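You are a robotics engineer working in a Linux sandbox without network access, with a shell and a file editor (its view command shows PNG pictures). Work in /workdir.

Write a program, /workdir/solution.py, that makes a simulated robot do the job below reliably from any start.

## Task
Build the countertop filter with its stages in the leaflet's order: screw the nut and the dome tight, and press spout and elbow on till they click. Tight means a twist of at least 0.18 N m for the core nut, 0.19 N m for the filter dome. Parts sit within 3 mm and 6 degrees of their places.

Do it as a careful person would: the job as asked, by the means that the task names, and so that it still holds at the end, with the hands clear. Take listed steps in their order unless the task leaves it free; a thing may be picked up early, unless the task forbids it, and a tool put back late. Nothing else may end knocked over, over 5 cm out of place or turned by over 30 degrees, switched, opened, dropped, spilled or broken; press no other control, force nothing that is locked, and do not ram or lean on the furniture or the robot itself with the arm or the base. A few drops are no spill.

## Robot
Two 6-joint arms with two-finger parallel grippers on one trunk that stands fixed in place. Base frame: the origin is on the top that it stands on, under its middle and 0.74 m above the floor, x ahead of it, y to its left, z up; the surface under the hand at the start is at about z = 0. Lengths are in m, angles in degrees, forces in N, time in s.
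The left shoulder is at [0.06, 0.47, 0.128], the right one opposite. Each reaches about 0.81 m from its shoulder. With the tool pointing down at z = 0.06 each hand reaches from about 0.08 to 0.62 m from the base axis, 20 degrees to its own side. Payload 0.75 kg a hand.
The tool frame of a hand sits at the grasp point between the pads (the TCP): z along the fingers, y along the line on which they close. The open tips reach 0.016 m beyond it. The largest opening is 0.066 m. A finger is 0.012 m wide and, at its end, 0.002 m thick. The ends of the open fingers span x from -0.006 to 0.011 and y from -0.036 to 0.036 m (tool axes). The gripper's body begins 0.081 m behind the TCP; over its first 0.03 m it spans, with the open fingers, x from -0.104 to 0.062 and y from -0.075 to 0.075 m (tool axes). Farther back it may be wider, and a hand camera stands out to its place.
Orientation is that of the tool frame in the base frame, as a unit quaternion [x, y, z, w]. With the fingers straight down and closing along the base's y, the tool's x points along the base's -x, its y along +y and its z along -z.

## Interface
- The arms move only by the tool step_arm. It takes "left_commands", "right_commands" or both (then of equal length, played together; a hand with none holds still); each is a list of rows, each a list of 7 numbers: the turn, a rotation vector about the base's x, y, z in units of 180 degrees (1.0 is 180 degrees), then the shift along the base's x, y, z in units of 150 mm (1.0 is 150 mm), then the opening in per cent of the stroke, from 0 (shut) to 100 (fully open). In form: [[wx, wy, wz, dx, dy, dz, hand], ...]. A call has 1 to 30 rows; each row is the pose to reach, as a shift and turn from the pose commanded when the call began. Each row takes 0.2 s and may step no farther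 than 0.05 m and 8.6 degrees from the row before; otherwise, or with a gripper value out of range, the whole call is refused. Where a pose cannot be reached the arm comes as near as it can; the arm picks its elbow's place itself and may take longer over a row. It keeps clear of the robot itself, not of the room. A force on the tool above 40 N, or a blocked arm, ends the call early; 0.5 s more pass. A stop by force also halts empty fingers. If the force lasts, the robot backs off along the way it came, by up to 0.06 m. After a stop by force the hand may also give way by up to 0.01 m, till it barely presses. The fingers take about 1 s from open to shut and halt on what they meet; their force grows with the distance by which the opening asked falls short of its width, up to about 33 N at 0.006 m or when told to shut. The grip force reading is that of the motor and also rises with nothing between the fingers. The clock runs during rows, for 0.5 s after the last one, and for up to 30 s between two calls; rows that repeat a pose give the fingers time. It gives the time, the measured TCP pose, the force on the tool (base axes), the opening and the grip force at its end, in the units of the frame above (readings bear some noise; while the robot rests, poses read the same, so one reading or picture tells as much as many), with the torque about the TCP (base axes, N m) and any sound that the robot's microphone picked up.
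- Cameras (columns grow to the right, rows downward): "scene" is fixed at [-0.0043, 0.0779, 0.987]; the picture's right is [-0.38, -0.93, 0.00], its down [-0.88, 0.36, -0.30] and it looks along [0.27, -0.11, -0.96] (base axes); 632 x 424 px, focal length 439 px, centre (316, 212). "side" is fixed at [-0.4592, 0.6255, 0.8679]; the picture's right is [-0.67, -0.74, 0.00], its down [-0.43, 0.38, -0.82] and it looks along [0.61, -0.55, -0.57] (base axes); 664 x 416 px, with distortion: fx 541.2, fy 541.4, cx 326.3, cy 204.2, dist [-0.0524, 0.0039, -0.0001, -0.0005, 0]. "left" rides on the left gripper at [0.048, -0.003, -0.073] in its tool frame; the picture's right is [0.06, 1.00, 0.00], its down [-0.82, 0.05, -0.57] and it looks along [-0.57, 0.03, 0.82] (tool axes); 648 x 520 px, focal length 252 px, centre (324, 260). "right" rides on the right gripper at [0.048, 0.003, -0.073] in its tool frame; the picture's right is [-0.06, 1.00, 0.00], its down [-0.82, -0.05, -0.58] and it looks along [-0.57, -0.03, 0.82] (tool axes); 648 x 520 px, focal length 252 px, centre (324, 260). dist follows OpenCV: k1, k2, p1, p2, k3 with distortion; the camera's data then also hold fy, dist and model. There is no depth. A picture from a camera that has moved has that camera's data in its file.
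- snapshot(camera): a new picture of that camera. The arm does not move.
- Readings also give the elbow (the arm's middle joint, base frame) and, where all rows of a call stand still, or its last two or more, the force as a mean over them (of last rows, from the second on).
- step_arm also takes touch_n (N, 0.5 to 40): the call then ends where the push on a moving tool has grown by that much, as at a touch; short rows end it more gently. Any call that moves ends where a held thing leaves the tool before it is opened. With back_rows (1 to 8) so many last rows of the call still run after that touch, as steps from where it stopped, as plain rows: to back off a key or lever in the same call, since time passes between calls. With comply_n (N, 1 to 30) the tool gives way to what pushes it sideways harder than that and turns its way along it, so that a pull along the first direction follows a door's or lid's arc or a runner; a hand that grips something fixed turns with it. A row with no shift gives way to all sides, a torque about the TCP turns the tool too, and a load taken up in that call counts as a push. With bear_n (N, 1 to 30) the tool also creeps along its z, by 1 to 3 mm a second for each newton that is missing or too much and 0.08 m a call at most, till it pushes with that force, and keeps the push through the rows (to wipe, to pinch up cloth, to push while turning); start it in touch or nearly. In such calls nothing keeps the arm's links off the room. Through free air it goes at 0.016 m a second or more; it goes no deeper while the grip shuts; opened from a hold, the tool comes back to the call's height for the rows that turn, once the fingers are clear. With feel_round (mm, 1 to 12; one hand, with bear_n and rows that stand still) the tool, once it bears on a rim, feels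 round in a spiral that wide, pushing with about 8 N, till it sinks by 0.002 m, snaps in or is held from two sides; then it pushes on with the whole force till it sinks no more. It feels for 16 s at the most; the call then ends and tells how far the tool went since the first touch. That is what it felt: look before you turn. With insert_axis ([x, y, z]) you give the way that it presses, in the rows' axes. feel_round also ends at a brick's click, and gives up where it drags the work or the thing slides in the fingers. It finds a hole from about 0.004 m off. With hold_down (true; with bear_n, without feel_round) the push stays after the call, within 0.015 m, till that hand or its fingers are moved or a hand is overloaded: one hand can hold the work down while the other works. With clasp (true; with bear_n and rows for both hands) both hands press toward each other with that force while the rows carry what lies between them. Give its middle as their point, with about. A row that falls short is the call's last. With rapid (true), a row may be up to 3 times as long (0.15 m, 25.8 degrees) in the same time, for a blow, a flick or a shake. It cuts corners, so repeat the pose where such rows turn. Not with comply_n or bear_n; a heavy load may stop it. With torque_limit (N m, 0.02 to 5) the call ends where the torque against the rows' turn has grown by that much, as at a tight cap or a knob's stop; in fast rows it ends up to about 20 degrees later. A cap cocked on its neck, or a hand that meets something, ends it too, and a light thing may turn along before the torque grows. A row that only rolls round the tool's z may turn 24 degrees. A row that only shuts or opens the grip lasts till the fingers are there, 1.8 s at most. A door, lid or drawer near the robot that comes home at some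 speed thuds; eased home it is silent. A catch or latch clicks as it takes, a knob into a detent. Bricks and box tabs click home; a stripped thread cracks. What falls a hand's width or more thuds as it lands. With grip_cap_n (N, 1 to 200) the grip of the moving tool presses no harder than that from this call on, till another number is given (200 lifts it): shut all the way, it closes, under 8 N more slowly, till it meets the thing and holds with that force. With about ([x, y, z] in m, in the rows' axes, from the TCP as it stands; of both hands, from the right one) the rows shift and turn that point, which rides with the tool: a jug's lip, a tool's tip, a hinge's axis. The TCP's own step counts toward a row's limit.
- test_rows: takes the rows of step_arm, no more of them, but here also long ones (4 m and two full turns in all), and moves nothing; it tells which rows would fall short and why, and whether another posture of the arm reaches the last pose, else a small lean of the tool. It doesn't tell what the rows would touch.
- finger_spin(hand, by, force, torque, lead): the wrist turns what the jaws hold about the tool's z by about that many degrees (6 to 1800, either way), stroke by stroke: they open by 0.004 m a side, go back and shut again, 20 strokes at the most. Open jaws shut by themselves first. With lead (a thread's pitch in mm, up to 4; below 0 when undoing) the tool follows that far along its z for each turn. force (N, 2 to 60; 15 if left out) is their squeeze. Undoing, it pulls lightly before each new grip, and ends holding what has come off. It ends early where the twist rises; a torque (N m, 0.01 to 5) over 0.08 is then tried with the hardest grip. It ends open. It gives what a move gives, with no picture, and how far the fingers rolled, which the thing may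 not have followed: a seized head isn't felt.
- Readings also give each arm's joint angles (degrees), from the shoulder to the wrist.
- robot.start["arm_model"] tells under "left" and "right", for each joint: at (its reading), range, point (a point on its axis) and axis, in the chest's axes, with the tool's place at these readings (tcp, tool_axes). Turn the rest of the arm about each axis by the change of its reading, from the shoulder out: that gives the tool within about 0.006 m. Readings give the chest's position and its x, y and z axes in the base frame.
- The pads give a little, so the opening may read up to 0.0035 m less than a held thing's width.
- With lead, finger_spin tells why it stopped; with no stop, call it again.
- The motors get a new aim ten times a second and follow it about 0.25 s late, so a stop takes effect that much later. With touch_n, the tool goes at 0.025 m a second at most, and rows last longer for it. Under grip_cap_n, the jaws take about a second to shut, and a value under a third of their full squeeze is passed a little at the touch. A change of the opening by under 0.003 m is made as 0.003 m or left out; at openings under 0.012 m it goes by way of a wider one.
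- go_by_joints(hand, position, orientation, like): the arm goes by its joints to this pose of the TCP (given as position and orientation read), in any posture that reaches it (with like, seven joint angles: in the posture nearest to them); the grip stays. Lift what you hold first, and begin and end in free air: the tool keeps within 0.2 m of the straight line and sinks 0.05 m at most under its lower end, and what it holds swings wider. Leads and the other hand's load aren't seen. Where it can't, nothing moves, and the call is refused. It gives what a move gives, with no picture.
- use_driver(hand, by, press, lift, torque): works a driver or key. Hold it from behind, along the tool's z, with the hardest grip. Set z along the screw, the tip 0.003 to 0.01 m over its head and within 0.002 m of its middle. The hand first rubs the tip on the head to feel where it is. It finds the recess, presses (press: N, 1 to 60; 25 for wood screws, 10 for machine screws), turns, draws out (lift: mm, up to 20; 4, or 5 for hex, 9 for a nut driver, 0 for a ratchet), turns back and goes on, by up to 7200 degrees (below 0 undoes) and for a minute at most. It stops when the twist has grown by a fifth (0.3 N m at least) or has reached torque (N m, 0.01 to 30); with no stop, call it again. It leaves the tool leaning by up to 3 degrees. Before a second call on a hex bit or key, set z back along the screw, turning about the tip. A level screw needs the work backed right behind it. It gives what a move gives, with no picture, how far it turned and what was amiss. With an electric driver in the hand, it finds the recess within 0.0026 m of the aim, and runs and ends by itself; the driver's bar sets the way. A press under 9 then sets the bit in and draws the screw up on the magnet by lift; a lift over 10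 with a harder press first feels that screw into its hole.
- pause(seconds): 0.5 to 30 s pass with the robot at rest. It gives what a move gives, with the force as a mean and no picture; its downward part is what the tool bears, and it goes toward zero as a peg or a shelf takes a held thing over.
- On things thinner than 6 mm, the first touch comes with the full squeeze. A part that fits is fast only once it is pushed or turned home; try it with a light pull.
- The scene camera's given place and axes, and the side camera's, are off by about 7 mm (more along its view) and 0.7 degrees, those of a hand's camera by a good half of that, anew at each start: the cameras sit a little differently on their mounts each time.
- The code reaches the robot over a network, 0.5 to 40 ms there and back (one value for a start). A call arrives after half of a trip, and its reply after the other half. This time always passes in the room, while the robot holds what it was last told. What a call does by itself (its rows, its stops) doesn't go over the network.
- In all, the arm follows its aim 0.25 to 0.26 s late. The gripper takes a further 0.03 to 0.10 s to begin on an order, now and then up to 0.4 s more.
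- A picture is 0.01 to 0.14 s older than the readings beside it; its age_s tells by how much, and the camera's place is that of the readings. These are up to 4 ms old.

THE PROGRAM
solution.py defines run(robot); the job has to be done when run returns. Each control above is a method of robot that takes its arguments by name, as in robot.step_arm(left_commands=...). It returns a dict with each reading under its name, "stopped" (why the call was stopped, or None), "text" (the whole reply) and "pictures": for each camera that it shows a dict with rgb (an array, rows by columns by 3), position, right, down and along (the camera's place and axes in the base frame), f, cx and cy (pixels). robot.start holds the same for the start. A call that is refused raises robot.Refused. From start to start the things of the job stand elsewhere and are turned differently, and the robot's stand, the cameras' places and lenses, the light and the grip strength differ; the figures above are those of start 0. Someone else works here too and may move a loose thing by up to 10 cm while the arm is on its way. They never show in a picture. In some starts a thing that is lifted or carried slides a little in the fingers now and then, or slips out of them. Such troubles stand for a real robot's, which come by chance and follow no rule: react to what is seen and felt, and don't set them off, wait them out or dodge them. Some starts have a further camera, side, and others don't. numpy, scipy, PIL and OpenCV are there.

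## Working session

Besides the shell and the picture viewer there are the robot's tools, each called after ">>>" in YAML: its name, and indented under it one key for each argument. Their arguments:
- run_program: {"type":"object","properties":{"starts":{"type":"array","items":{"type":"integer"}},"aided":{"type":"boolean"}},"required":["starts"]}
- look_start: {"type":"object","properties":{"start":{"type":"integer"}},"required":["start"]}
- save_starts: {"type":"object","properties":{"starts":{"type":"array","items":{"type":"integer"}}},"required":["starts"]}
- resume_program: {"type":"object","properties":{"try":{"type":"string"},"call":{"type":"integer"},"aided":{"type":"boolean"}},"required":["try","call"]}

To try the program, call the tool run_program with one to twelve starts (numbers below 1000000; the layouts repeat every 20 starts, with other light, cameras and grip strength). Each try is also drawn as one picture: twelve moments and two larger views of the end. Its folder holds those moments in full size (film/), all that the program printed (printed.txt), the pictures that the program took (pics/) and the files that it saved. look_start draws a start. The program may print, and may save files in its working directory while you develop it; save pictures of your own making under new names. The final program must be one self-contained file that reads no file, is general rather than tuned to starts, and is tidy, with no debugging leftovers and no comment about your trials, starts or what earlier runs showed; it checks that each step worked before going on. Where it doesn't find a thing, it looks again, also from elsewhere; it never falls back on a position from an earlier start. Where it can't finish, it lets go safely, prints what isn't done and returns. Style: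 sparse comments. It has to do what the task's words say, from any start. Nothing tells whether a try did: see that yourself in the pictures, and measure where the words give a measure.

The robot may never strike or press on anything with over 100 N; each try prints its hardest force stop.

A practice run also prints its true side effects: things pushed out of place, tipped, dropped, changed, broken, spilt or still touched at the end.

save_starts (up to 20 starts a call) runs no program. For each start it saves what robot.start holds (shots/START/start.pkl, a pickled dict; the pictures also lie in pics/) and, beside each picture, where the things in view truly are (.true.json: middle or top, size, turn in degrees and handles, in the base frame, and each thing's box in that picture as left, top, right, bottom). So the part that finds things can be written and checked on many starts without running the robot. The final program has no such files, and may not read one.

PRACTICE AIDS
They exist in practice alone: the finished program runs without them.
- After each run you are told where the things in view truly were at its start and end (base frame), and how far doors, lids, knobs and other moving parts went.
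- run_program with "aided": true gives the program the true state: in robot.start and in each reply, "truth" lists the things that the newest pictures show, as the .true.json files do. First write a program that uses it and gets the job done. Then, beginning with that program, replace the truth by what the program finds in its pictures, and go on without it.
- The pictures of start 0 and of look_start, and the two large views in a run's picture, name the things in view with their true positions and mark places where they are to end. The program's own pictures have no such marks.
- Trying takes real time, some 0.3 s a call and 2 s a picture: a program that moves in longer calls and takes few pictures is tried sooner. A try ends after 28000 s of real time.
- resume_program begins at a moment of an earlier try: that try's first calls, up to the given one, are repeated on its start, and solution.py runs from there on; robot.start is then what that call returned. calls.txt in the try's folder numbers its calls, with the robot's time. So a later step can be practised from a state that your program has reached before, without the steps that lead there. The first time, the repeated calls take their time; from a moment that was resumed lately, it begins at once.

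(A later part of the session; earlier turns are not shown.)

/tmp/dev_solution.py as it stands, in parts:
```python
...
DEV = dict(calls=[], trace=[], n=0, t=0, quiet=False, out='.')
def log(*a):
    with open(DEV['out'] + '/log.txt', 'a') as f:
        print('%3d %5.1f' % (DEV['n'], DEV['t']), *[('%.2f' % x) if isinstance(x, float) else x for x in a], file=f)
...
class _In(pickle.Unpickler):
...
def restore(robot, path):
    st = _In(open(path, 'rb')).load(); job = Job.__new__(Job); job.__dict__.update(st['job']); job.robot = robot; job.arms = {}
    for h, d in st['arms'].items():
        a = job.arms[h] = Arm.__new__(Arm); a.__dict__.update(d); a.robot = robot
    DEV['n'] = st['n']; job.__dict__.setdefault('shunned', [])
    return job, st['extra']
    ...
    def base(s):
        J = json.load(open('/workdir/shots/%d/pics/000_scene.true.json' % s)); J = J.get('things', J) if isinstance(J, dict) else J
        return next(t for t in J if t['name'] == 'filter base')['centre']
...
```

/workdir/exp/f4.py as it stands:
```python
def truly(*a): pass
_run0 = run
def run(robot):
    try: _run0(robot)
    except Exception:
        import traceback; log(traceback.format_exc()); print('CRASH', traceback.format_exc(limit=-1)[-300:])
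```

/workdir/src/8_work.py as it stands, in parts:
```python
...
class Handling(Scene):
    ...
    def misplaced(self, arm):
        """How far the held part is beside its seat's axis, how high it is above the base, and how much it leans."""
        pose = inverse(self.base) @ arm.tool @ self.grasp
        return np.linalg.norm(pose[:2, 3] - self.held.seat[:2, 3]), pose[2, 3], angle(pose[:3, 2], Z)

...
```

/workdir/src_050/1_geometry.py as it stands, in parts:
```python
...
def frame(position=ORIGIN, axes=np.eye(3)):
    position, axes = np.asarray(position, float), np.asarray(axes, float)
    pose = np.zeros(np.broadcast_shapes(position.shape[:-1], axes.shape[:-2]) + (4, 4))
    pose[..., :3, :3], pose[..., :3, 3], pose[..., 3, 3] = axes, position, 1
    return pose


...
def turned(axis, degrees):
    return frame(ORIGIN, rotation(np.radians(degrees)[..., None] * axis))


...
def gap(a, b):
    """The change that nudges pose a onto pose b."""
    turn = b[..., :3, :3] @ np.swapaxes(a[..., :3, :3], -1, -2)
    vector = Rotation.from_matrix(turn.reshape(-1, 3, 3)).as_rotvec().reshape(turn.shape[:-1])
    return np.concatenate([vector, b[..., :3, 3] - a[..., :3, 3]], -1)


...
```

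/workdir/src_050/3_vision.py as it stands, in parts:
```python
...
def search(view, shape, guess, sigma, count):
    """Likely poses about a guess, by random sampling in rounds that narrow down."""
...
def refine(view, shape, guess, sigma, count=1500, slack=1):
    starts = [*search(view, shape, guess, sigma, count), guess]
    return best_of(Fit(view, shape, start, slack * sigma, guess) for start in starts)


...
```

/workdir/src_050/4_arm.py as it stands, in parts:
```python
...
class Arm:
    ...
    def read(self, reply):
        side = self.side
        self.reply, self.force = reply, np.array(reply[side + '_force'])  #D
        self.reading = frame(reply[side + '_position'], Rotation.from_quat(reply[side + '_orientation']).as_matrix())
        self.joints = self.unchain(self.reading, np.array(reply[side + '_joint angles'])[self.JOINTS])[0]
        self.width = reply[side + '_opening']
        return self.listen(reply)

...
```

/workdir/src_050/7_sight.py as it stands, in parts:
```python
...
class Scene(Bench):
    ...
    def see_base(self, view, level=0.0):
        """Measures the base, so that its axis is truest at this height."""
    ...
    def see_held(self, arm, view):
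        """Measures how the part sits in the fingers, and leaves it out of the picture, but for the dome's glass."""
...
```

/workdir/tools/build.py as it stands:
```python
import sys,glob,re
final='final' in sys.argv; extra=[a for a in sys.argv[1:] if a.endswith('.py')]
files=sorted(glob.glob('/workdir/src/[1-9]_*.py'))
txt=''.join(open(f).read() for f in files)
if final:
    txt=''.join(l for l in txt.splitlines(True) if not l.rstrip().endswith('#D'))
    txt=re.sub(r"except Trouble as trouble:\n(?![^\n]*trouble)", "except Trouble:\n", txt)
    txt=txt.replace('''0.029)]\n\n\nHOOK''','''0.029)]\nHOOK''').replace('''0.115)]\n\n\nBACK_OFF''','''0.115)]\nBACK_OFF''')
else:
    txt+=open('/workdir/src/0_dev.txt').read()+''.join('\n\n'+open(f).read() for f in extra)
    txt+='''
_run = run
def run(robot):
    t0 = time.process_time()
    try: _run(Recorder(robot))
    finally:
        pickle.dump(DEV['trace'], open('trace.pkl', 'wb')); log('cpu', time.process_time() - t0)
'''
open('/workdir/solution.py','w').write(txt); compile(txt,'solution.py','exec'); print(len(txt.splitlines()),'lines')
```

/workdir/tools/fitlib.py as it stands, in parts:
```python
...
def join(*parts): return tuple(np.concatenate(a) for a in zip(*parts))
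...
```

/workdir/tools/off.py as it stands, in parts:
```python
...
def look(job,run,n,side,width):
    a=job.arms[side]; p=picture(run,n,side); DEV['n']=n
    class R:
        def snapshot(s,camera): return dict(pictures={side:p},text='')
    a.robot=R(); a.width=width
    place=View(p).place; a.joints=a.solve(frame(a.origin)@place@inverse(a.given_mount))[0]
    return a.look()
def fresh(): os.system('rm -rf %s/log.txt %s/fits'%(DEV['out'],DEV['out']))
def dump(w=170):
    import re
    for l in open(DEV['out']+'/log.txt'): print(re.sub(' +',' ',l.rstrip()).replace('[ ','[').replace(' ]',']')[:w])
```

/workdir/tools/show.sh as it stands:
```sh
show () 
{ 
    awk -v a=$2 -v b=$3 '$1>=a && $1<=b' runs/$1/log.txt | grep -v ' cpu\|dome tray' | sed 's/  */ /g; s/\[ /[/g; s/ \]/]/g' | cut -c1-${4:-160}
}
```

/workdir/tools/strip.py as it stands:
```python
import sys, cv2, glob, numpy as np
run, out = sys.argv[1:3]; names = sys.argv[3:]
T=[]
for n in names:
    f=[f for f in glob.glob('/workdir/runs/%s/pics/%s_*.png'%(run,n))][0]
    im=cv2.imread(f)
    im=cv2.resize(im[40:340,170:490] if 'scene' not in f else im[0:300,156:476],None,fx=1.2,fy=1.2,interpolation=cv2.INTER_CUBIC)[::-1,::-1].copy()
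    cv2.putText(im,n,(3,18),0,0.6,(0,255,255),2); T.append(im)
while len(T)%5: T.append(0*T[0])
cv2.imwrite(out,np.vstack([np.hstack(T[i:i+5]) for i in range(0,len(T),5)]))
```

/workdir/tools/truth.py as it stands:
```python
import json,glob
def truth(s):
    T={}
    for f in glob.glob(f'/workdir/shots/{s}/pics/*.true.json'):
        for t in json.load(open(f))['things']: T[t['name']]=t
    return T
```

```bash
cd /workdir; . tools/show.sh; show 052_start324 50 260 150 | grep -v "stage \[\|nut \[\|plate \[\|dome \[\|elbow \["
```

```text
 90 0.0 come to core seal left [1.76]
 90 0.0 travel left [384.4 -20.17 188.68] margin 9.1 [68.8 34.07] 14
 92 147.3 base q 0.96 n 151 c 0.43 [360.86 -47.33 0.12] tilt [-0.02 0.2] yaw 95.0 moved [-0.21 -0.3 0.45]
 92 147.3 seated q 0.84 n 77 c 0.45 [360.79 -47.78 145.29] tilt [8.46 -9.26] yaw 94.3 off [-0.07 -0.45 107.17] [9.34 8.52 -0.]
 92 147.3 come to core seal left [2.08]
 92 147.3 travel left [342.7 -38.07 198.41] margin 3.9 [34.4 34.9] 18
 94 152.7 base q 0.95 n 195 c 0.51 [360.76 -47.03 0.13] tilt [-0.03 -0.02] yaw 95.1 moved [-0.1 0.3 0.01]
 94 152.7 seated q 0.92 n 74 c 0.32 [361.38 -47.56 145.46] tilt [8.77 -9.34] yaw 94.3 off [0.62 -0.53 107.33] [9.41 8.84 -0.]
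 94 152.7 lower 42.51 push 1.3 [20.19 -7.82] [-0.68 0.54 0.98] [7.5 -14.8 3.6] 58.00
 95 155.8 lower 34.87 push 0.2 [0.52 -1.33] [0.04 0.29 -0.11] [-6.1 13.7 -3.9] 58.00
 96 157.2 lower 28.94 push 1.0 [-0.51 0.64] [0.27 -0.02 0.04] [-0.1 -0.9 3.6] 58.00
 97 158.6 lower 16.80 push -1.9 [-0.38 -0.43] [-0.41 -0.14 0.04] [7.4 -15.8 2.8] 58.00
 98 159.9 lower 9.04 push -1.1 [-0.39 -0.56] [0.15 -0.34 -0.19] [6.8 -15.3 2.7] 58.00
 99 161.3 lower 2.80 push 0.7 [1.54 1.21] [-0.11 0.41 0.26] [6.8 -14.8 2.] 58.00
100 162.4 lower -1.57 push -0.9 [-1.45 -1.53] [0.17 -0.19 -0.18] [5.9 -15.8 1.9] 58.00
106 168.3 settle 5 [1.72 -0.31 0.28] [0.16 -0.68 -0.35]
107 169.4 gripped 34.20 27.20
108 169.4 held q 0.87 n 76 c 0.24 [1.22 -0.74 -1.2] tilt [0.06 0.2] yaw 0.1 turned [-0.2 0.06 0.12]
108 169.4 base q 0.93 n 188 c 0.47 [360.34 -47.24 0.09] tilt [-0.02 -0.07] yaw 95.1 moved [-0.42 -0.21 -0.04]
108 169.4 misplaced [0.67 145.32 13.04]
114 176.3 settle 5 [0.83 -0.05 0.06] [-0.23 -0.2 0.18]
114 176.3 lower 0.26 push 0.0 [0.83 -0.05] [-0.23 -0.2 0.18] [-9.4 16.4 -0.2] 34.20
114 176.3 lower 11.26 push 0.0 [0.83 -0.05] [-0.23 -0.2 0.18] [-9.4 16.4 -0.2] 34.20
115 177.7 lower 11.89 push 3.4 [-0.28 0.91] [0.05 0.21 0.08] [-5. 6.8 7.7] 34.20
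116 178.9 lower 10.81 push 7.9 [0.61 0.] [-0.43 0.05 -0.2] [-9.7 14.5 10.3] 34.20
117 180.3 lower 10.91 push 10.6 [0.35 0.39] [-0.21 0.14 -0.02] [-6.4 6.1 18.2] 34.20
118 181.5 lower 10.46 push 15.4 [0.68 0.02] [-0.34 0.46 -0.1] [-8.1 10.6 17.6] 34.20
119 182.4 lower 10.01 push 17.5 [0.53 0.06] [-0.33 0.22 0.08] [-4.6 5.8 18.8] 34.20
123 186.7 base q 0.94 n 154 c 0.38 [361.25 -47.06 -0.04] tilt [-0.02 -0.04] yaw 95.0 moved [0.95 0.37 -0.13]
123 186.7 seated q 0.80 n 74 c 0.45 [361.9 -47.61 142.45] tilt [0.14 -0.7] yaw 95.0 off [0.65 -0.56 104.49] [0.7 0.14 -0.]
123 186.7 press 142.49 lean 0.5 aim -1.05
126 190.8 settle 3 [-0.59 0.64 -0.58] [-0.1 -0.01 0.04]
127 191.9 lower 117.63 push 0.1 [-1.36 0.2] [0.06 0.18 -0.32] [4.4 -12.3 1.1] 22.30
128 193.3 lower 109.40 push 1.7 [-1.16 0.13] [-0.1 0.29 0.15] [-3.2 2. 9.2] 22.60
129 194.6 lower 109.04 push 5.2 [-1.21 0.09] [1.22 0.67 -0.14] [-3. 2.6 13.7] 22.60
130 195.6 lower 108.89 push 9.7 [-1.25 0.4] [0.38 0.27 -0.2] [-4.5 8.2 12.6] 22.60
131 196.7 lower 108.32 push 14.0 [-1.03 0.4] [0.28 0.18 0.03] [-2.5 1.3 20.] 22.60
132 198.0 lower 106.49 push 17.6 [-4.26 1.18] [0.64 0.46 -0.04] [-1.6 5.4 18.9] 22.30
133 199.4 lower 105.59 push 22.3 [-3.38 4.42] [1.44 1.15 -0.01] [2.9 -6. 30.7] 22.60
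134 200.7 lower 105.82 push 26.6 [-3.74 1.52] [0.98 1.22 0.35] [2. 0. 23.] 22.30
137 204.4 base q 0.93 n 162 c 0.47 [361.2 -47.31 -0.16] tilt [0.01 -0.04] yaw 95.0 moved [-0.04 -0.25 -0.12]
137 204.4 seated q 0.74 n 77 c 0.44 [361.54 -47.79 139.14] tilt [10.9 -7.21] yaw 94.3 off [0.34 -0.49 101.3] [7.27 10.99 -0.]
137 204.4 press 139.30 lean 13.1 aim -2.42
140 208.4 settle 3 [0.27 0.86 -0.03] [-0.29 -0.05 0.08]
141 209.6 lower 115.23 push -0.1 [0.13 1.68] [0. 0.01 0.41] [2.9 -10.3 0.1] 22.30
142 210.9 lower 106.93 push 2.6 [-2.25 -0.12] [0.1 0.36 -0.08] [-0.6 -0.1 5.] 22.30
143 212.3 lower 106.04 push 7.5 [-5.09 2.17] [1.2 1.07 -0.1] [2.7 -3. 9.7] 22.30
144 213.6 lower 105.98 push 12.4 [-5.01 1.37] [0.31 0.65 -0.44] [-0.3 3.8 10.6] 22.30
145 215.1 lower 106.52 push 17.3 [-2.9 -1.65] [0.17 0.46 -0.21] [-0.2 3.3 11.6] 22.30
146 216.2 lower 102.71 push 20.3 [-1.8 -1.93] [-0.8 -0.04 -0.46] [-2.9 11.5 21.2] 22.30
147 217.6 lower 92.43 push 20.7 [-1.86 -1.91] [-0.72 0.41 -0.46] [-0.9 4.8 24.7] 22.30
148 218.9 lower 82.33 push 21.0 [-1.6 -1.6] [-0.7 0.33 -0.4] [-1.5 4.6 25.1] 22.30
149 220.3 lower 73.21 push 21.5 [-1.44 -1.69] [-0.71 0.38 -0.49] [-1.4 6.7 23.5] 22.30
150 221.7 lower 64.00 push 21.7 [-1.45 -1.75] [-0.79 0.33 -0.45] [-1.1 4.6 24.2] 22.30
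151 223.0 lower 55.39 push 22.1 [-1.46 -1.84] [-0.58 0.47 -0.35] [-1. 2.6 26.4] 22.30
152 224.4 lower 48.10 push 22.8 [-1.26 -1.81] [-0.65 0.14 -0.15] [-2.7 4.6 26.] 22.30
153 225.7 lower 40.07 push 22.8 [-1.31 -2.02] [-0.51 0.46 -0.07] [-0.5 2.1 26.7] 22.30
154 227.1 lower 33.54 push 23.5 [-1.11 -1.94] [-0.35 0.42 -0.33] [-2.6 5.3 28.1] 22.30
155 228.4 lower 28.59 push 24.6 [-0.86 -2.04] [-0.33 0.45 -0.48] [-2.6 5.6 28.8] 22.30
156 229.8 lower 23.76 push 25.2 [-0.86 -1.8] [-0.43 0.39 -0.3] [-2.3 7. 29.3] 22.30
157 231.2 lower 20.22 push 26.0 [-0.89 -1.72] [-0.53 0.2 -0.18] [-4.2 10.2 29.1] 22.30
158 232.5 lower 14.99 push 25.6 [-0.93 -1.66] [-0.75 0.02 -0.15] [-1.7 5. 30.4] 22.30
159 233.9 lower 10.45 push 25.8 [-0.82 -1.92] [-0.73 -0.11 -0.41] [-4.5 8.4 31.6] 22.30
160 235.2 lower 4.91 push 25.4 [-1.06 -1.41] [-0.9 0.01 -0.25] [-1.4 3.2 31.2] 22.30
161 236.6 lower 4.80 push 27.7 [-0.97 -1.36] [-0.7 0.19 -0.36] [-4.2 7.2 36.7] 22.30
162 237.4 >> step_arm ['stopped in row 2 (left hand): the force on the tool passed its limit at 46 N (the readings are from after the stop); the comma
162 237.4 TROUBLE the left arm was stopped: stopped in row 2 (left hand): the force on the tool passed its limit at 46 N (the readings are from after 
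166 242.0 travel left [200. 460. 288.] margin 11.1 [17.18 74.02] 28
168 248.5 base [361.3 -47.01 -0.16] 95.72 [0.77, 0.77, 0.77] [0.03 -0.04 0.07]
168 248.5 travel left [320.08 20.96 206.] margin 46.8 [75.67 71.82] 21
170 262.7 base q 0.94 n 233 c 0.57 [361.57 -46.93 -0.2] tilt [-0.13 0.09] yaw 94.8 moved [0.27 0.08 -0.03]
170 262.7 seated q 0.80 n 81 c 0.48 [361.35 -47.51 37.81] tilt [0.84 0.93] yaw 94.8 off [-0.22 -0.57 0.] [-0.93 0.84 -0.]
170 262.7 come to core seal left [1.79]
170 262.7 travel left [378.31 -12.04 78.48] margin 6.8 [73.61 31.78] 14
172 267.6 base q 0.87 n 197 c 0.43 [361.11 -47.15 -0.03] tilt [0.01 0.22] yaw 94.7 moved [-0.46 -0.22 0.17]
172 267.6 seated q 0.71 n 77 c 0.35 [361.07 -47.77 37.94] tilt [-0.25 0.07] yaw 94.7 off [-0.05 -0.62 -0.03] [-0.07 -0.25 -0.]
```

```bash
cd /workdir; cat > /tmp/q.py <<'EOF'
import glob,re
for f in sorted(glob.glob('runs/04*/log.txt')+glob.glob('runs/050*/log.txt')):
    L=open(f).read().splitlines()
    idx=[i for i,l in enumerate(L) if '===== inlet elbow' in l and 'above' not in l and 'loose' not in l]
    if not idx: continue
    out=[]
    for l in L[idx[0]:]:
        if 'plan inlet' in l: out.append('P'+re.search(r'\[\s*(\d+)',l).group(1))
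        elif ' held q' in l:
            t=re.search(r'turned \[(.*?)\]',l).group(1).split()
            out.append(re.search(r'q (\S+)',l).group(1)[1:]+'/%.0f'%max(abs(float(x)) for x in t))
        elif 'above' in l and '=====' in l: out.append('^')
        elif 'missed' in l: out.append('MISS')
        elif 'TROUBLE' in l: out.append('TR')
        elif 'wide search' in l: out.append('w')
        elif 'seated' in l: out.append('seated'); break
    s=' '.join(out); s=re.sub(r'^(?:(?:P\d+|w|TR) )*(P\d+)',r'\1',s)
    print(f.split('/')[1][:12].replace('_start',':'),s[:170])
EOF
python3 /tmp/q.py; grep -n "^def locate" -A22 src/3_vision.py
```

```text
045:202 P59 .64/0 .65/1 .64/0 ^ .69/1 seated
045:208 P109 .87/1 .84/1 ^ .81/0 seated
045:217 P64 .82/0 .85/0 ^ .82/2 seated
045:218 P7 .69/1 .78/0 .76/0 ^ MISS .76/0 .70/0 seated
045:227 P43 .73/1 .71/1 ^ .81/0 seated
045:231 P57 .72/0 .73/1 ^ MISS .72/1 MISS .72/2 MISS .65/4 MISS .63/5 MISS w .70/22 MISS .64/3 w .72/3 seated
045:235 P57 .69/3 .68/3 .70/3 ^ MISS .70/3 MISS .65/2 MISS .69/1 .67/3 seated
045:236 P5 .65/1 .64/1 .66/0 ^ .58/0 seated
045:240 P5 .64/0 .64/0 .71/1 ^ MISS .67/0 MISS .66/0 .64/0 seated
045:244 P5 .65/1 .70/0 ^ .68/0 seated
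045:53 P5 .66/0 .71/0 ^ .63/0 seated
046:202 P59 .66/3 .61/2 .60/2 ^ MISS .61/2 .60/2 seated
046:227 P43 .76/1 .70/0 ^ MISS .71/7 MISS .64/7 w .71/8 seated
046:241 P82 .83/1 .78/1 .83/1 ^ .80/2 seated
046:45 P64 .79/2 .80/2 .80/3 .80/3 .76/2 ^ MISS .80/3 MISS .82/3 .83/3 seated
050:315 P57 .62/2 .67/0 .67/1 ^ .70/2 seated
050:321 P82 .86/0 .85/0 .85/0 ^ .90/0 seated
050:324 P57 .55/2 .60/2 .64/2 .63/2 .60/2 ^ MISS .59/3 MISS .62/2 .66/2 seated
198:def locate(view, shape, guess, near, far, slack=1):
199-    """The fit near a guess or, if that is poor and there is a clearly better one, farther from it."""
200-    fit = refine(view, shape, guess, near, 1500, slack)
201-    if fit.quality < 0.7:
202-        other = refine(view, shape, guess, far, 8000, slack)
203-        if other.quality > max(fit.quality + 0.1, 0.7 * (fit.quality > 0.45)):
204-            log('   (wide search, near had %.2f)' % fit.quality)  #D
205-            return other
206-    return fit
207-
208-
209-def in_any_light(view, find):
210-    """The fits that find() gives; while all are poor, also those for a warmer, cooler or darker picture."""
211-    known, fits = view.cast, []
212-    for cast in ORIGIN, WARM, -WARM, DARK, 2 * WARM, -2 * WARM:
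213-        view.cast = known + cast
214-        fits += find()
215-        if any(fit.quality > 0.6 for fit in fits):
216-            break
217-    view.cast = known
218-    return fits
219-
220-
```

```bash
cd /workdir; cat tools/off.py; ls -t /tmp/*.py | head; ls runs/049_start315/pics | tail -24 | tr '\n' ' '
```

```text
exec(open('/workdir/tools/dev.py').read())
def picture(run,n,side):
    f='/workdir/runs/%s/pics/%03d_%s'%(run,n,side); p=json.load(open(f+'.json')); p['rgb']=cv2.imread(f+'.png')[...,::-1].copy(); return p
def look(job,run,n,side,width):
    a=job.arms[side]; p=picture(run,n,side); DEV['n']=n
    class R:
        def snapshot(s,camera): return dict(pictures={side:p},text='')
    a.robot=R(); a.width=width
    place=View(p).place; a.joints=a.solve(frame(a.origin)@place@inverse(a.given_mount))[0]
    return a.look()
def fresh(): os.system('rm -rf %s/log.txt %s/fits'%(DEV['out'],DEV['out']))
def dump(w=170):
    import re
    for l in open(DEV['out']+'/log.txt'): print(re.sub(' +',' ',l.rstrip()).replace('[ ','[').replace(' ]',']')[:w])
/tmp/q.py
/tmp/e.py
/tmp/e2.py
/tmp/e1.py
/tmp/c315.py
/tmp/c321.py
/tmp/final.py
/tmp/dev_solution.py
/tmp/a.py
/tmp/dbg.py
848_right.json 848_right.png 854_scene.json 854_scene.png 856_right.json 856_right.png 858_right.json 858_right.png 860_right.json 860_right.png 862_right.json 862_right.png 868_scene.json 868_scene.png 870_right.json 870_right.png 872_right.json 872_right.png 878_scene.json 878_scene.png 880_right.json 880_right.png 882_right.json 882_right.png 
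```

```bash
cd /workdir; cat /tmp/c315.py; ls runs/049_start315/pics/*.png | sed 's/.*\///; s/.png//' | tail -42 | tr '\n' ' '
```

```text
exec(open('/workdir/tools/off.py').read()); fresh()
job,_=restore(None,'/workdir/runs/050_start315/ck_722_inlet_elbow_above.pkl'); a=job.arms['right']; R='049_start315'
job.base=frame([-0.004,0.004,0])@job.base@turned(Z,-2); a.opening=0
log('firm',job.firm, 1000*job.grasp[:3,3], job.grasp[:3,2], job.grasp[:3,0])
for n in (765,770,778,780,783,792,799,802,808,811,818,824,832):
    v=look(job,R,n,'right',0.0174)
    try:
        job.see_held(a,v); job.see_base(v,job.misplaced(a)[1])
        P=inverse(job.base@ELBOW.seat)@a.tool@job.grasp
        log('   elbow in seat',1000*P[:3,3],np.degrees(P[:2,2]),'yaw %.1f'%heading(P[:,0]),'tool',1000*a.tool[:3,3])
    except Trouble as t: log(t)
dump()
698_right 707_right 712_right 718_right 726_right 730_right 733_right 735_right 738_right 751_right 754_right 756_right 765_right 770_right 778_right 780_right 783_right 792_right 797_scene 799_right 802_right 808_right 811_right 818_right 824_right 832_right 836_right 842_scene 844_right 846_right 848_right 854_scene 856_right 858_right 860_right 862_right 868_scene 870_right 872_right 878_scene 880_right 882_right 
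```

```bash
cd /workdir; python3 /tmp/c315.py | grep -v "base q"; python3 tools/strip.py 049_start315 /tmp/s.png 808 811 818 824 832 836
```

```text
722 0.0 firm False [12.12 -6.44 37.3] [0.32 0.26 -0.91] [0.94 -0. 0.33]
765 0.0 held q 0.51 n 82 c 0.15 [-0.33 0.02 -0.21] tilt [0.49 -0.02] yaw -2.0 turned [0.01 0.49 -2.02]
765 0.0 elbow in seat [-15.74 3.04 28.99] [-0.97 0.76] yaw 0.5 tool [394.46 -155.43 87.13]
770 0.0 (wide search, near had 0.55)
770 0.0 held q 0.70 n 81 c 0.14 [-1.92 -0. -1.36] tilt [-2.35 -0.05] yaw -3.5 turned [0.12 -2.34 -3.47]
770 0.0 elbow in seat [1.27 0.06 18.7] [-1.07 0.24] yaw -0.4 tool [378.56 -145.95 78.17]
778 0.0 held q 0.53 n 83 c 0.11 [-0.09 0.09 -0.37] tilt [1.58 -0.09] yaw -2.6 turned [0.06 1.58 -2.64]
778 0.0 elbow in seat [-2.46 4.75 19.05] [4.34 -9.03] yaw -0.9 tool [379.98 -145.78 79.68]
780 0.0 held q 0.63 n 83 c 0.12 [-0.25 0.04 -0.17] tilt [2.98 -0.02] yaw -2.5 turned [-0.04 2.98 -2.47]
780 0.0 elbow in seat [-2.78 5.49 19.16] [3.23 -10.59] yaw -0.6 tool [381.24 -145.74 79.7]
783 0.0 held q 0.63 n 83 c 0.12 [-0.17 0.08 0.02] tilt [3.82 -0.01] yaw -2.6 turned [-0.07 3.82 -2.64]
783 0.0 elbow in seat [-2.91 3.59 19.99] [2.39 -9.55] yaw -0.7 tool [382.09 -144.73 80.22]
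792 0.0 (wide search, near had 0.42)
792 0.0 held q 0.70 n 99 c 0.42 [1.83 0.05 -3.04] tilt [23.11 -0.8] yaw -6.4 turned [-0.42 23.81 -5.92]
792 0.0 elbow in seat [-7.52 5.4 11.88] [-16.47 -7.] yaw 0.0 tool [389.08 -149.53 62.41]
799 0.0 held q 0.58 n 99 c 0.28 [0.59 -0.39 -0.48] tilt [2.64 -0.18] yaw 0.2 turned [0.18 2.64 0.15]
799 0.0 (wide search, near had 0.36)
799 0.0 elbow in seat [-16.37 5.34 26.87] [-0.51 -2.36] yaw 20.2 tool [371.57 -142.78 83.66]
802 0.0 held q 0.66 n 99 c 0.21 [0.64 -0.42 -0.37] tilt [2.06 -0.24] yaw 0.1 turned [0.24 2.06 0.12]
802 0.0 elbow in seat [-1.8 1.89 18.87] [2.87 -1.96] yaw 21.1 tool [358.48 -132.52 76.94]
808 0.0 held q 0.67 n 99 c 0.22 [0.62 -0.38 -0.43] tilt [2.73 -0.18] yaw 0.2 turned [0.18 2.73 0.16]
808 0.0 the base is not where it was
811 0.0 held q 0.62 n 99 c 0.22 [0.6 -0.43 -0.39] tilt [1.83 -0.26] yaw 0.1 turned [0.26 1.83 0.08]
811 0.0 elbow in seat [-0.76 -0.04 18.85] [2.59 0.53] yaw 20.4 tool [358.11 -131.72 77.65]
818 0.0 held q 0.63 n 97 c 0.22 [0.63 -0.39 -0.42] tilt [2.65 -0.17] yaw 0.0 turned [0.17 2.66 0.02]
818 0.0 elbow in seat [-1.57 0.82 18.16] [2.56 -1.94] yaw 20.8 tool [359.24 -131.95 75.78]
824 0.0 held q 0.63 n 99 c 0.24 [0.37 -0.62 -0.8] tilt [2.79 -0.29] yaw 0.4 turned [0.3 2.79 0.39]
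824 0.0 elbow in seat [-2.68 1.23 12.68] [3.03 -3.95] yaw 20.0 tool [359.79 -131.27 70.99]
832 0.0 held q 0.51 n 101 c 0.28 [0.62 0.02 -0.47] tilt [1.53 -0.02] yaw -3.0 turned [-0.02 1.53 -3.02]
832 0.0 elbow in seat [-5.57 -0.77 3.42] [4.28 -1.7] yaw 19.9 tool [362.12 -131.33 62.18]
```

View /tmp/s.png

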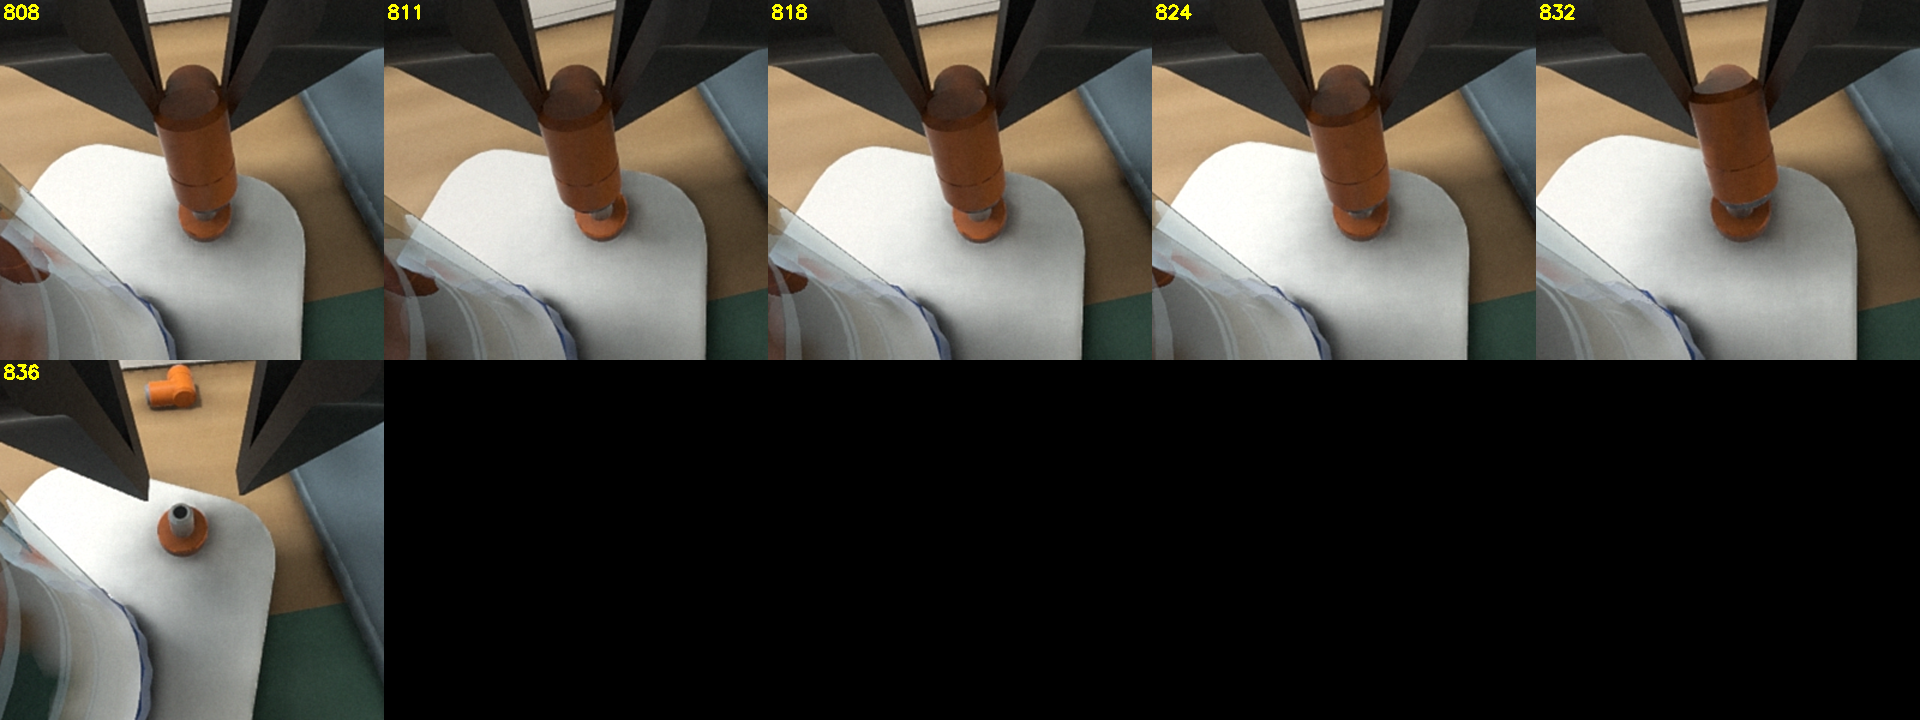

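```bash
cd /workdir; python3 tools/build.py exp/f4.py; cat > /tmp/c315b.py <<'EOF'
exec(open('/workdir/tools/off.py').read()); fresh()
job,_=restore(None,'/workdir/runs/050_start315/ck_722_inlet_elbow_above.pkl'); a=job.arms['right']; R='049_start315'
job.base=frame([-0.004,0.004,0])@job.base@turned(Z,-2); a.opening=0
_loc=locate
for n in (765,770,778,780,783,792,799,802,808,811,818,824,832):
    v=look(job,R,n,'right',0.0174)
    if n>=824:
        def locate(view,shape,guess,near,far,slack=1):
            f=_loc(view,shape,guess,near,far,slack)
            if len(shape.edges)<400 or True:
                for k in range(3):
                    o=refine(view,shape,guess,far*(1+0.25*k),8000,slack); log('   far',o.quality,o.count,np.degrees(gap(guess,o.pose)[:3]),1000*gap(guess,o.pose)[3:])
            return f
        job.see_held(a,v); locate=_loc
        continue
    try:
        job.see_held(a,v); job.see_base(v,job.misplaced(a)[1])
    except Trouble as t: log(t)
dump()
EOF
python3 /tmp/c315b.py | tail -9
```

```text
1949 lines
818 0.0 base q 0.55 n 208 c 0.20 [292.04 -86.22 -1.39] tilt [0.42 -0.26] yaw 155.5 moved [-0.21 -0.46 -0.86]
824 0.0 far 0.58 100 [0.13 -9.84 -9.51] [-1.24 -0.44 1.52]
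824 0.0 far 0.52 100 [0.13 0.18 -1.53] [2.86 -0.23 1.79]
824 0.0 far 0.50 94 [-0.09 -18.31 -11.36] [1.63 -0.22 -0.75]
824 0.0 held q 0.63 n 99 c 0.24 [0.37 -0.62 -0.8] tilt [2.79 -0.29] yaw 0.4 turned [0.3 2.79 0.39]
832 0.0 far 0.55 94 [0.14 4.61 -2.68] [1. -0.08 -0.13]
832 0.0 far 0.55 94 [0.2 4.55 -2.75] [0.91 -0.07 -0.22]
832 0.0 far 0.53 94 [0.13 4.93 -2.58] [0.89 -0.05 -0.25]
832 0.0 held q 0.51 n 101 c 0.28 [0.62 0.02 -0.47] tilt [1.53 -0.02] yaw -3.0 turned [-0.02 1.53 -3.02]
```

```bash
cd /workdir; nproc; sed -n 1,200p tools/sim.py | tail -30
```

```text
2
def match(views,shape,poses,*a): return np.zeros(len(poses)) if shape is UPPER_SPOUT else -np.linalg.norm(gap(poses,JOB[0].base@SPOUT.seat if SPOUT in JOB[0].mounted else TR[SPOUT]),axis=1)
def scan(view,shape,low,high,height,yaws,step,keep=4):
    for p in PARTS:
        if shape is p.shape or (p is SPOUT and shape is SOCKET): return [TR[p]]
    return [TR["base"]]
def note(*a): pass
def fit_spout(seen,shape,stances): return (JOB[0].where(SPOUT) if SPOUT in JOB[0].mounted else TR[SPOUT]),1
def truly(*a): pass
def checkpoint(job,tag,**k): log('=====',tag)
Arm.find_mount=lambda s: True
_pick=Job.pick
def pick(s,arm,part): NOW[0]=part; JOB[0]=s; return _pick(s,arm,part)
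Job.pick=pick
_ct=Job.come_to
def come_to(s,*a): s.again=NOW[0] is SPOUT; return _ct(s,*a)
Job.come_to=come_to
for a in sys.argv[1:]:
    if a.endswith('.py'): exec(open(a).read())
for s in [int(a) for a in sys.argv[1:] if a.isdigit()] or range(20):
    T=truth(s); os.system('rm -f %s/log.txt'%DEV['out']); DEV['n']=0; NOW[0]=SEAL
    TR['base']=upright(T['filter base']['centre'][:2]+[0],T['filter base']['yaw'])
    for p in PARTS:
        t=T.get(p.name) or dict(centre=[0.42,0.19,0],yaw=0)
        TR[p]=upright(t['centre'][:2]+[p.rests],t['yaw'])@frame(0.0256*Y if p is SPOUT else 0.009*X if p is ELBOW else ORIGIN)
    t0=time.time(); sim=Sim(pickle.load(open('/workdir/shots/%d/start.pkl'%s,'rb')))
    try: run(sim)
    except Exception: traceback.print_exc(limit=-3)
    L=open(DEV['out']+'/log.txt').read().split('\n'); os.system('cp %s/log.txt %s/sim%d.txt'%(DEV['out'],DEV['out'],s))
    tight=[l[:4]+l.split('margin')[1].split()[0] for l in L if 'margin -' in l]+['D'+L[k+1][:3]+':'+L[k+1].split()[-1] for k,l in enumerate(L) if 'detour' in l]; plans=[l.split()[-1] for l in L if ' plan ' in l]
    print(s,'calls',DEV['n'],'t %.0f'%sim.t,'cpu %.0f'%(time.time()-t0),'tight',tight,'plans',' '.join(plans[-2:]),[l[10:] for l in L if 'TROUBLE' in l][:3],flush=True)
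```

```bash
cd /workdir; cat tools/dev.py | head -12; (time timeout 280 python3 tools/sim.py 1 11 15 0) 2>&1 | tail; for s in 1 11 15 0; do grep -h "plan inlet\|askew\|come to inlet" $(python3 -c "exec(open('/workdir/tools/dev.py').read()); print(DEV['out'])")/sim$s.txt; done
```

```text
import glob,pickle,json,time,sys,os
for _f in sorted(glob.glob('/workdir/'+os.environ.get('SRC','src')+'/[1-9]_*.py')): exec(compile(open(_f).read(),_f,'exec'))
exec(open("/workdir/src/0_dev.txt").read()); DEV['out']=os.environ.get('OUT','/workdir/v'); os.makedirs(DEV['out'],exist_ok=True)
exec(open('/workdir/tools/truth.py').read())
def draw(v,shape=None,pose=None,fit=None,sc=2,crop=None,pad=25,size=None):
    im=np.clip(v.image[...,::-1],0,255).astype(np.uint8); im=im.copy(); im[~v.free]//=2
    if fit is not None and id(v) in getattr(fit,'marks',{}): px,off,g=fit.marks[id(v)]; good=(np.abs(off)<1)&(g>0.034)
    elif shape is not None:
        P,a,seen=outline(shape.edges,inverse(v.place)@pose); px=v.pixels(P)[seen]; good=np.ones(len(px),bool)
    else: px=np.zeros((0,2)); good=[]
    H,W=v.free.shape
    if crop=='auto':
1 calls 403 t 705 cpu 28 tight ['D159:10', 'D334:24', 'D361:26'] plans 6.56 11.89 []
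11 calls 383 t 676 cpu 40 tight ['D340:37', 'D353:22', 'D362:27'] plans 3.57 3.08 []
15 calls 386 t 685 cpu 28 tight ['D353:32', 'D363:36'] plans 4.03 3.29 []
0 calls 385 t 684 cpu 62 tight ['341 -9.2', 'D341:0.01', 'D341:45', 'D352:29'] plans 6.57 2.15 []

real	2m38.673s
user	2m35.844s
sys	0m1.648s
352 603.2 askew 0.00
362 623.0 plan inlet elbow [127] 2.70 11.89
380 650.4 askew 20.01
380 650.4 come to inlet elbow left [5.46 2.9 ]
392 676.0 askew 0.00
392 676.0 come to inlet elbow right [1.09 3.35]
353 611.4 askew 0.00
363 632.6 plan inlet elbow [8] 0.00 3.08
382 670.0 askew 0.00
353 612.8 askew 0.00
365 639.2 plan inlet elbow [8] 0.00 3.29
385 679.0 askew 0.03
354 621.4 askew 0.00
366 650.8 plan inlet elbow [5] 0.00 2.15
384 680.2 askew 0.00
```

```bash
cd /workdir; python3 tools/build.py final && python3 tools/lint.py solution.py; cp solution.py exp/final_053.py; diff exp/final_049.py solution.py
```

```text
1817 lines
unused def run
attrs never read set()
globals once ['run']
long lines []
927a928
> # Where the camera then sees its sleeve end on, it is hard to tell how it sits in the fingers.
935c936,937
< ELBOW.allow(BY_BRANCH, 1.5)
---
> END_ON = angle(transform(BY_BRANCH, CAMERA) - 0.017 * Z, Z) < 22
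> ELBOW.allow(BY_BRANCH[~END_ON], 1.5).allow(BY_BRANCH[END_ON], 2.7)
1463c1465
<         part = self.held
---
>         part, axis = self.held, self.grasp[:3, 2]
1475a1478,1479
>             if angle(self.grasp[:3, 2], axis) > 24:
>                 raise Trouble(f'the {part.name} has tipped in the fingers')
1511,1514c1515,1520
<         poses = np.array([self.where(part), self.base @ part.seat])[:, None]
<         costs = [self.cost(arm, poses @ holds, opening, part, BACK_OFF).max(0) for arm in arms]
<         chosen, best = np.unravel_index(np.argmin(costs + np.arange(len(arms))[:, None]), np.shape(costs))
<         if costs[chosen][best] > 20:
---
>         tools = np.array([self.where(part), self.base @ part.seat])[:, None] @ holds
>         costs = np.array([self.cost(arm, tools, opening, part, BACK_OFF).max(0) for arm in arms])
>         if not part.round:  # Turning it the right way must not take the wrist past its limit.
>             costs[np.array([np.ptp(arm.solve(tools)[0], axis=0).max(-1) > 150 for arm in arms])] = np.inf
>         chosen, best = np.unravel_index(np.argmin(costs + np.arange(len(arms))[:, None]), costs.shape)
>         if costs[chosen, best] > 20:
1530c1536
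<         """Lifts a part well clear of the base. One that is nearly home, or would lift the base too, is left on it."""
---
>         """Lifts a part well clear of the base. One that is nearly home is left on it, as is the seal on the stud."""
1532c1538
<         if aside < 0.004 and level < (SHOULDER - 0.004 if part is SEAL else part.level + 0.007):
---
>         if aside < 0.008 and level < (STUD_TOP - 0.005 if part is SEAL else part.level + 0.007):
1572d1577
<         """The seal is a snug fit. It tips in the fingers if it is pushed before it has entered."""
1574a1580,1583
>         self.push_along(arm, part, yaw)
> 
>     def push_along(self, arm, part, yaw):
>         """The seal is a snug fit. It tips in the fingers if it is pushed before it has entered."""
1581a1591,1599
>     def seat_seal(self, arm, part):
>         """While it is on the core's shoulder, the seal would tip under the fingertips, so it is taken by its rim."""
>         if self.mounted[part][2, 3] > SHOULDER - 0.008:
>             self.close_on(arm, part, self.come_to([arm], part, part.grasps, part.width + 0.02)[1])
>             self.see_both(arm)
>             arm.settle(self.over(self.misplaced(arm)[1], yaw := facing(arm.tool)), 0.001)
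>             self.push_along(arm, part, yaw)
>         self.press_down(arm, part)
> 
1749c1767
<             SEAL: (self.push_on, self.press_down),
---
>             SEAL: (self.push_on, self.seat_seal),
```

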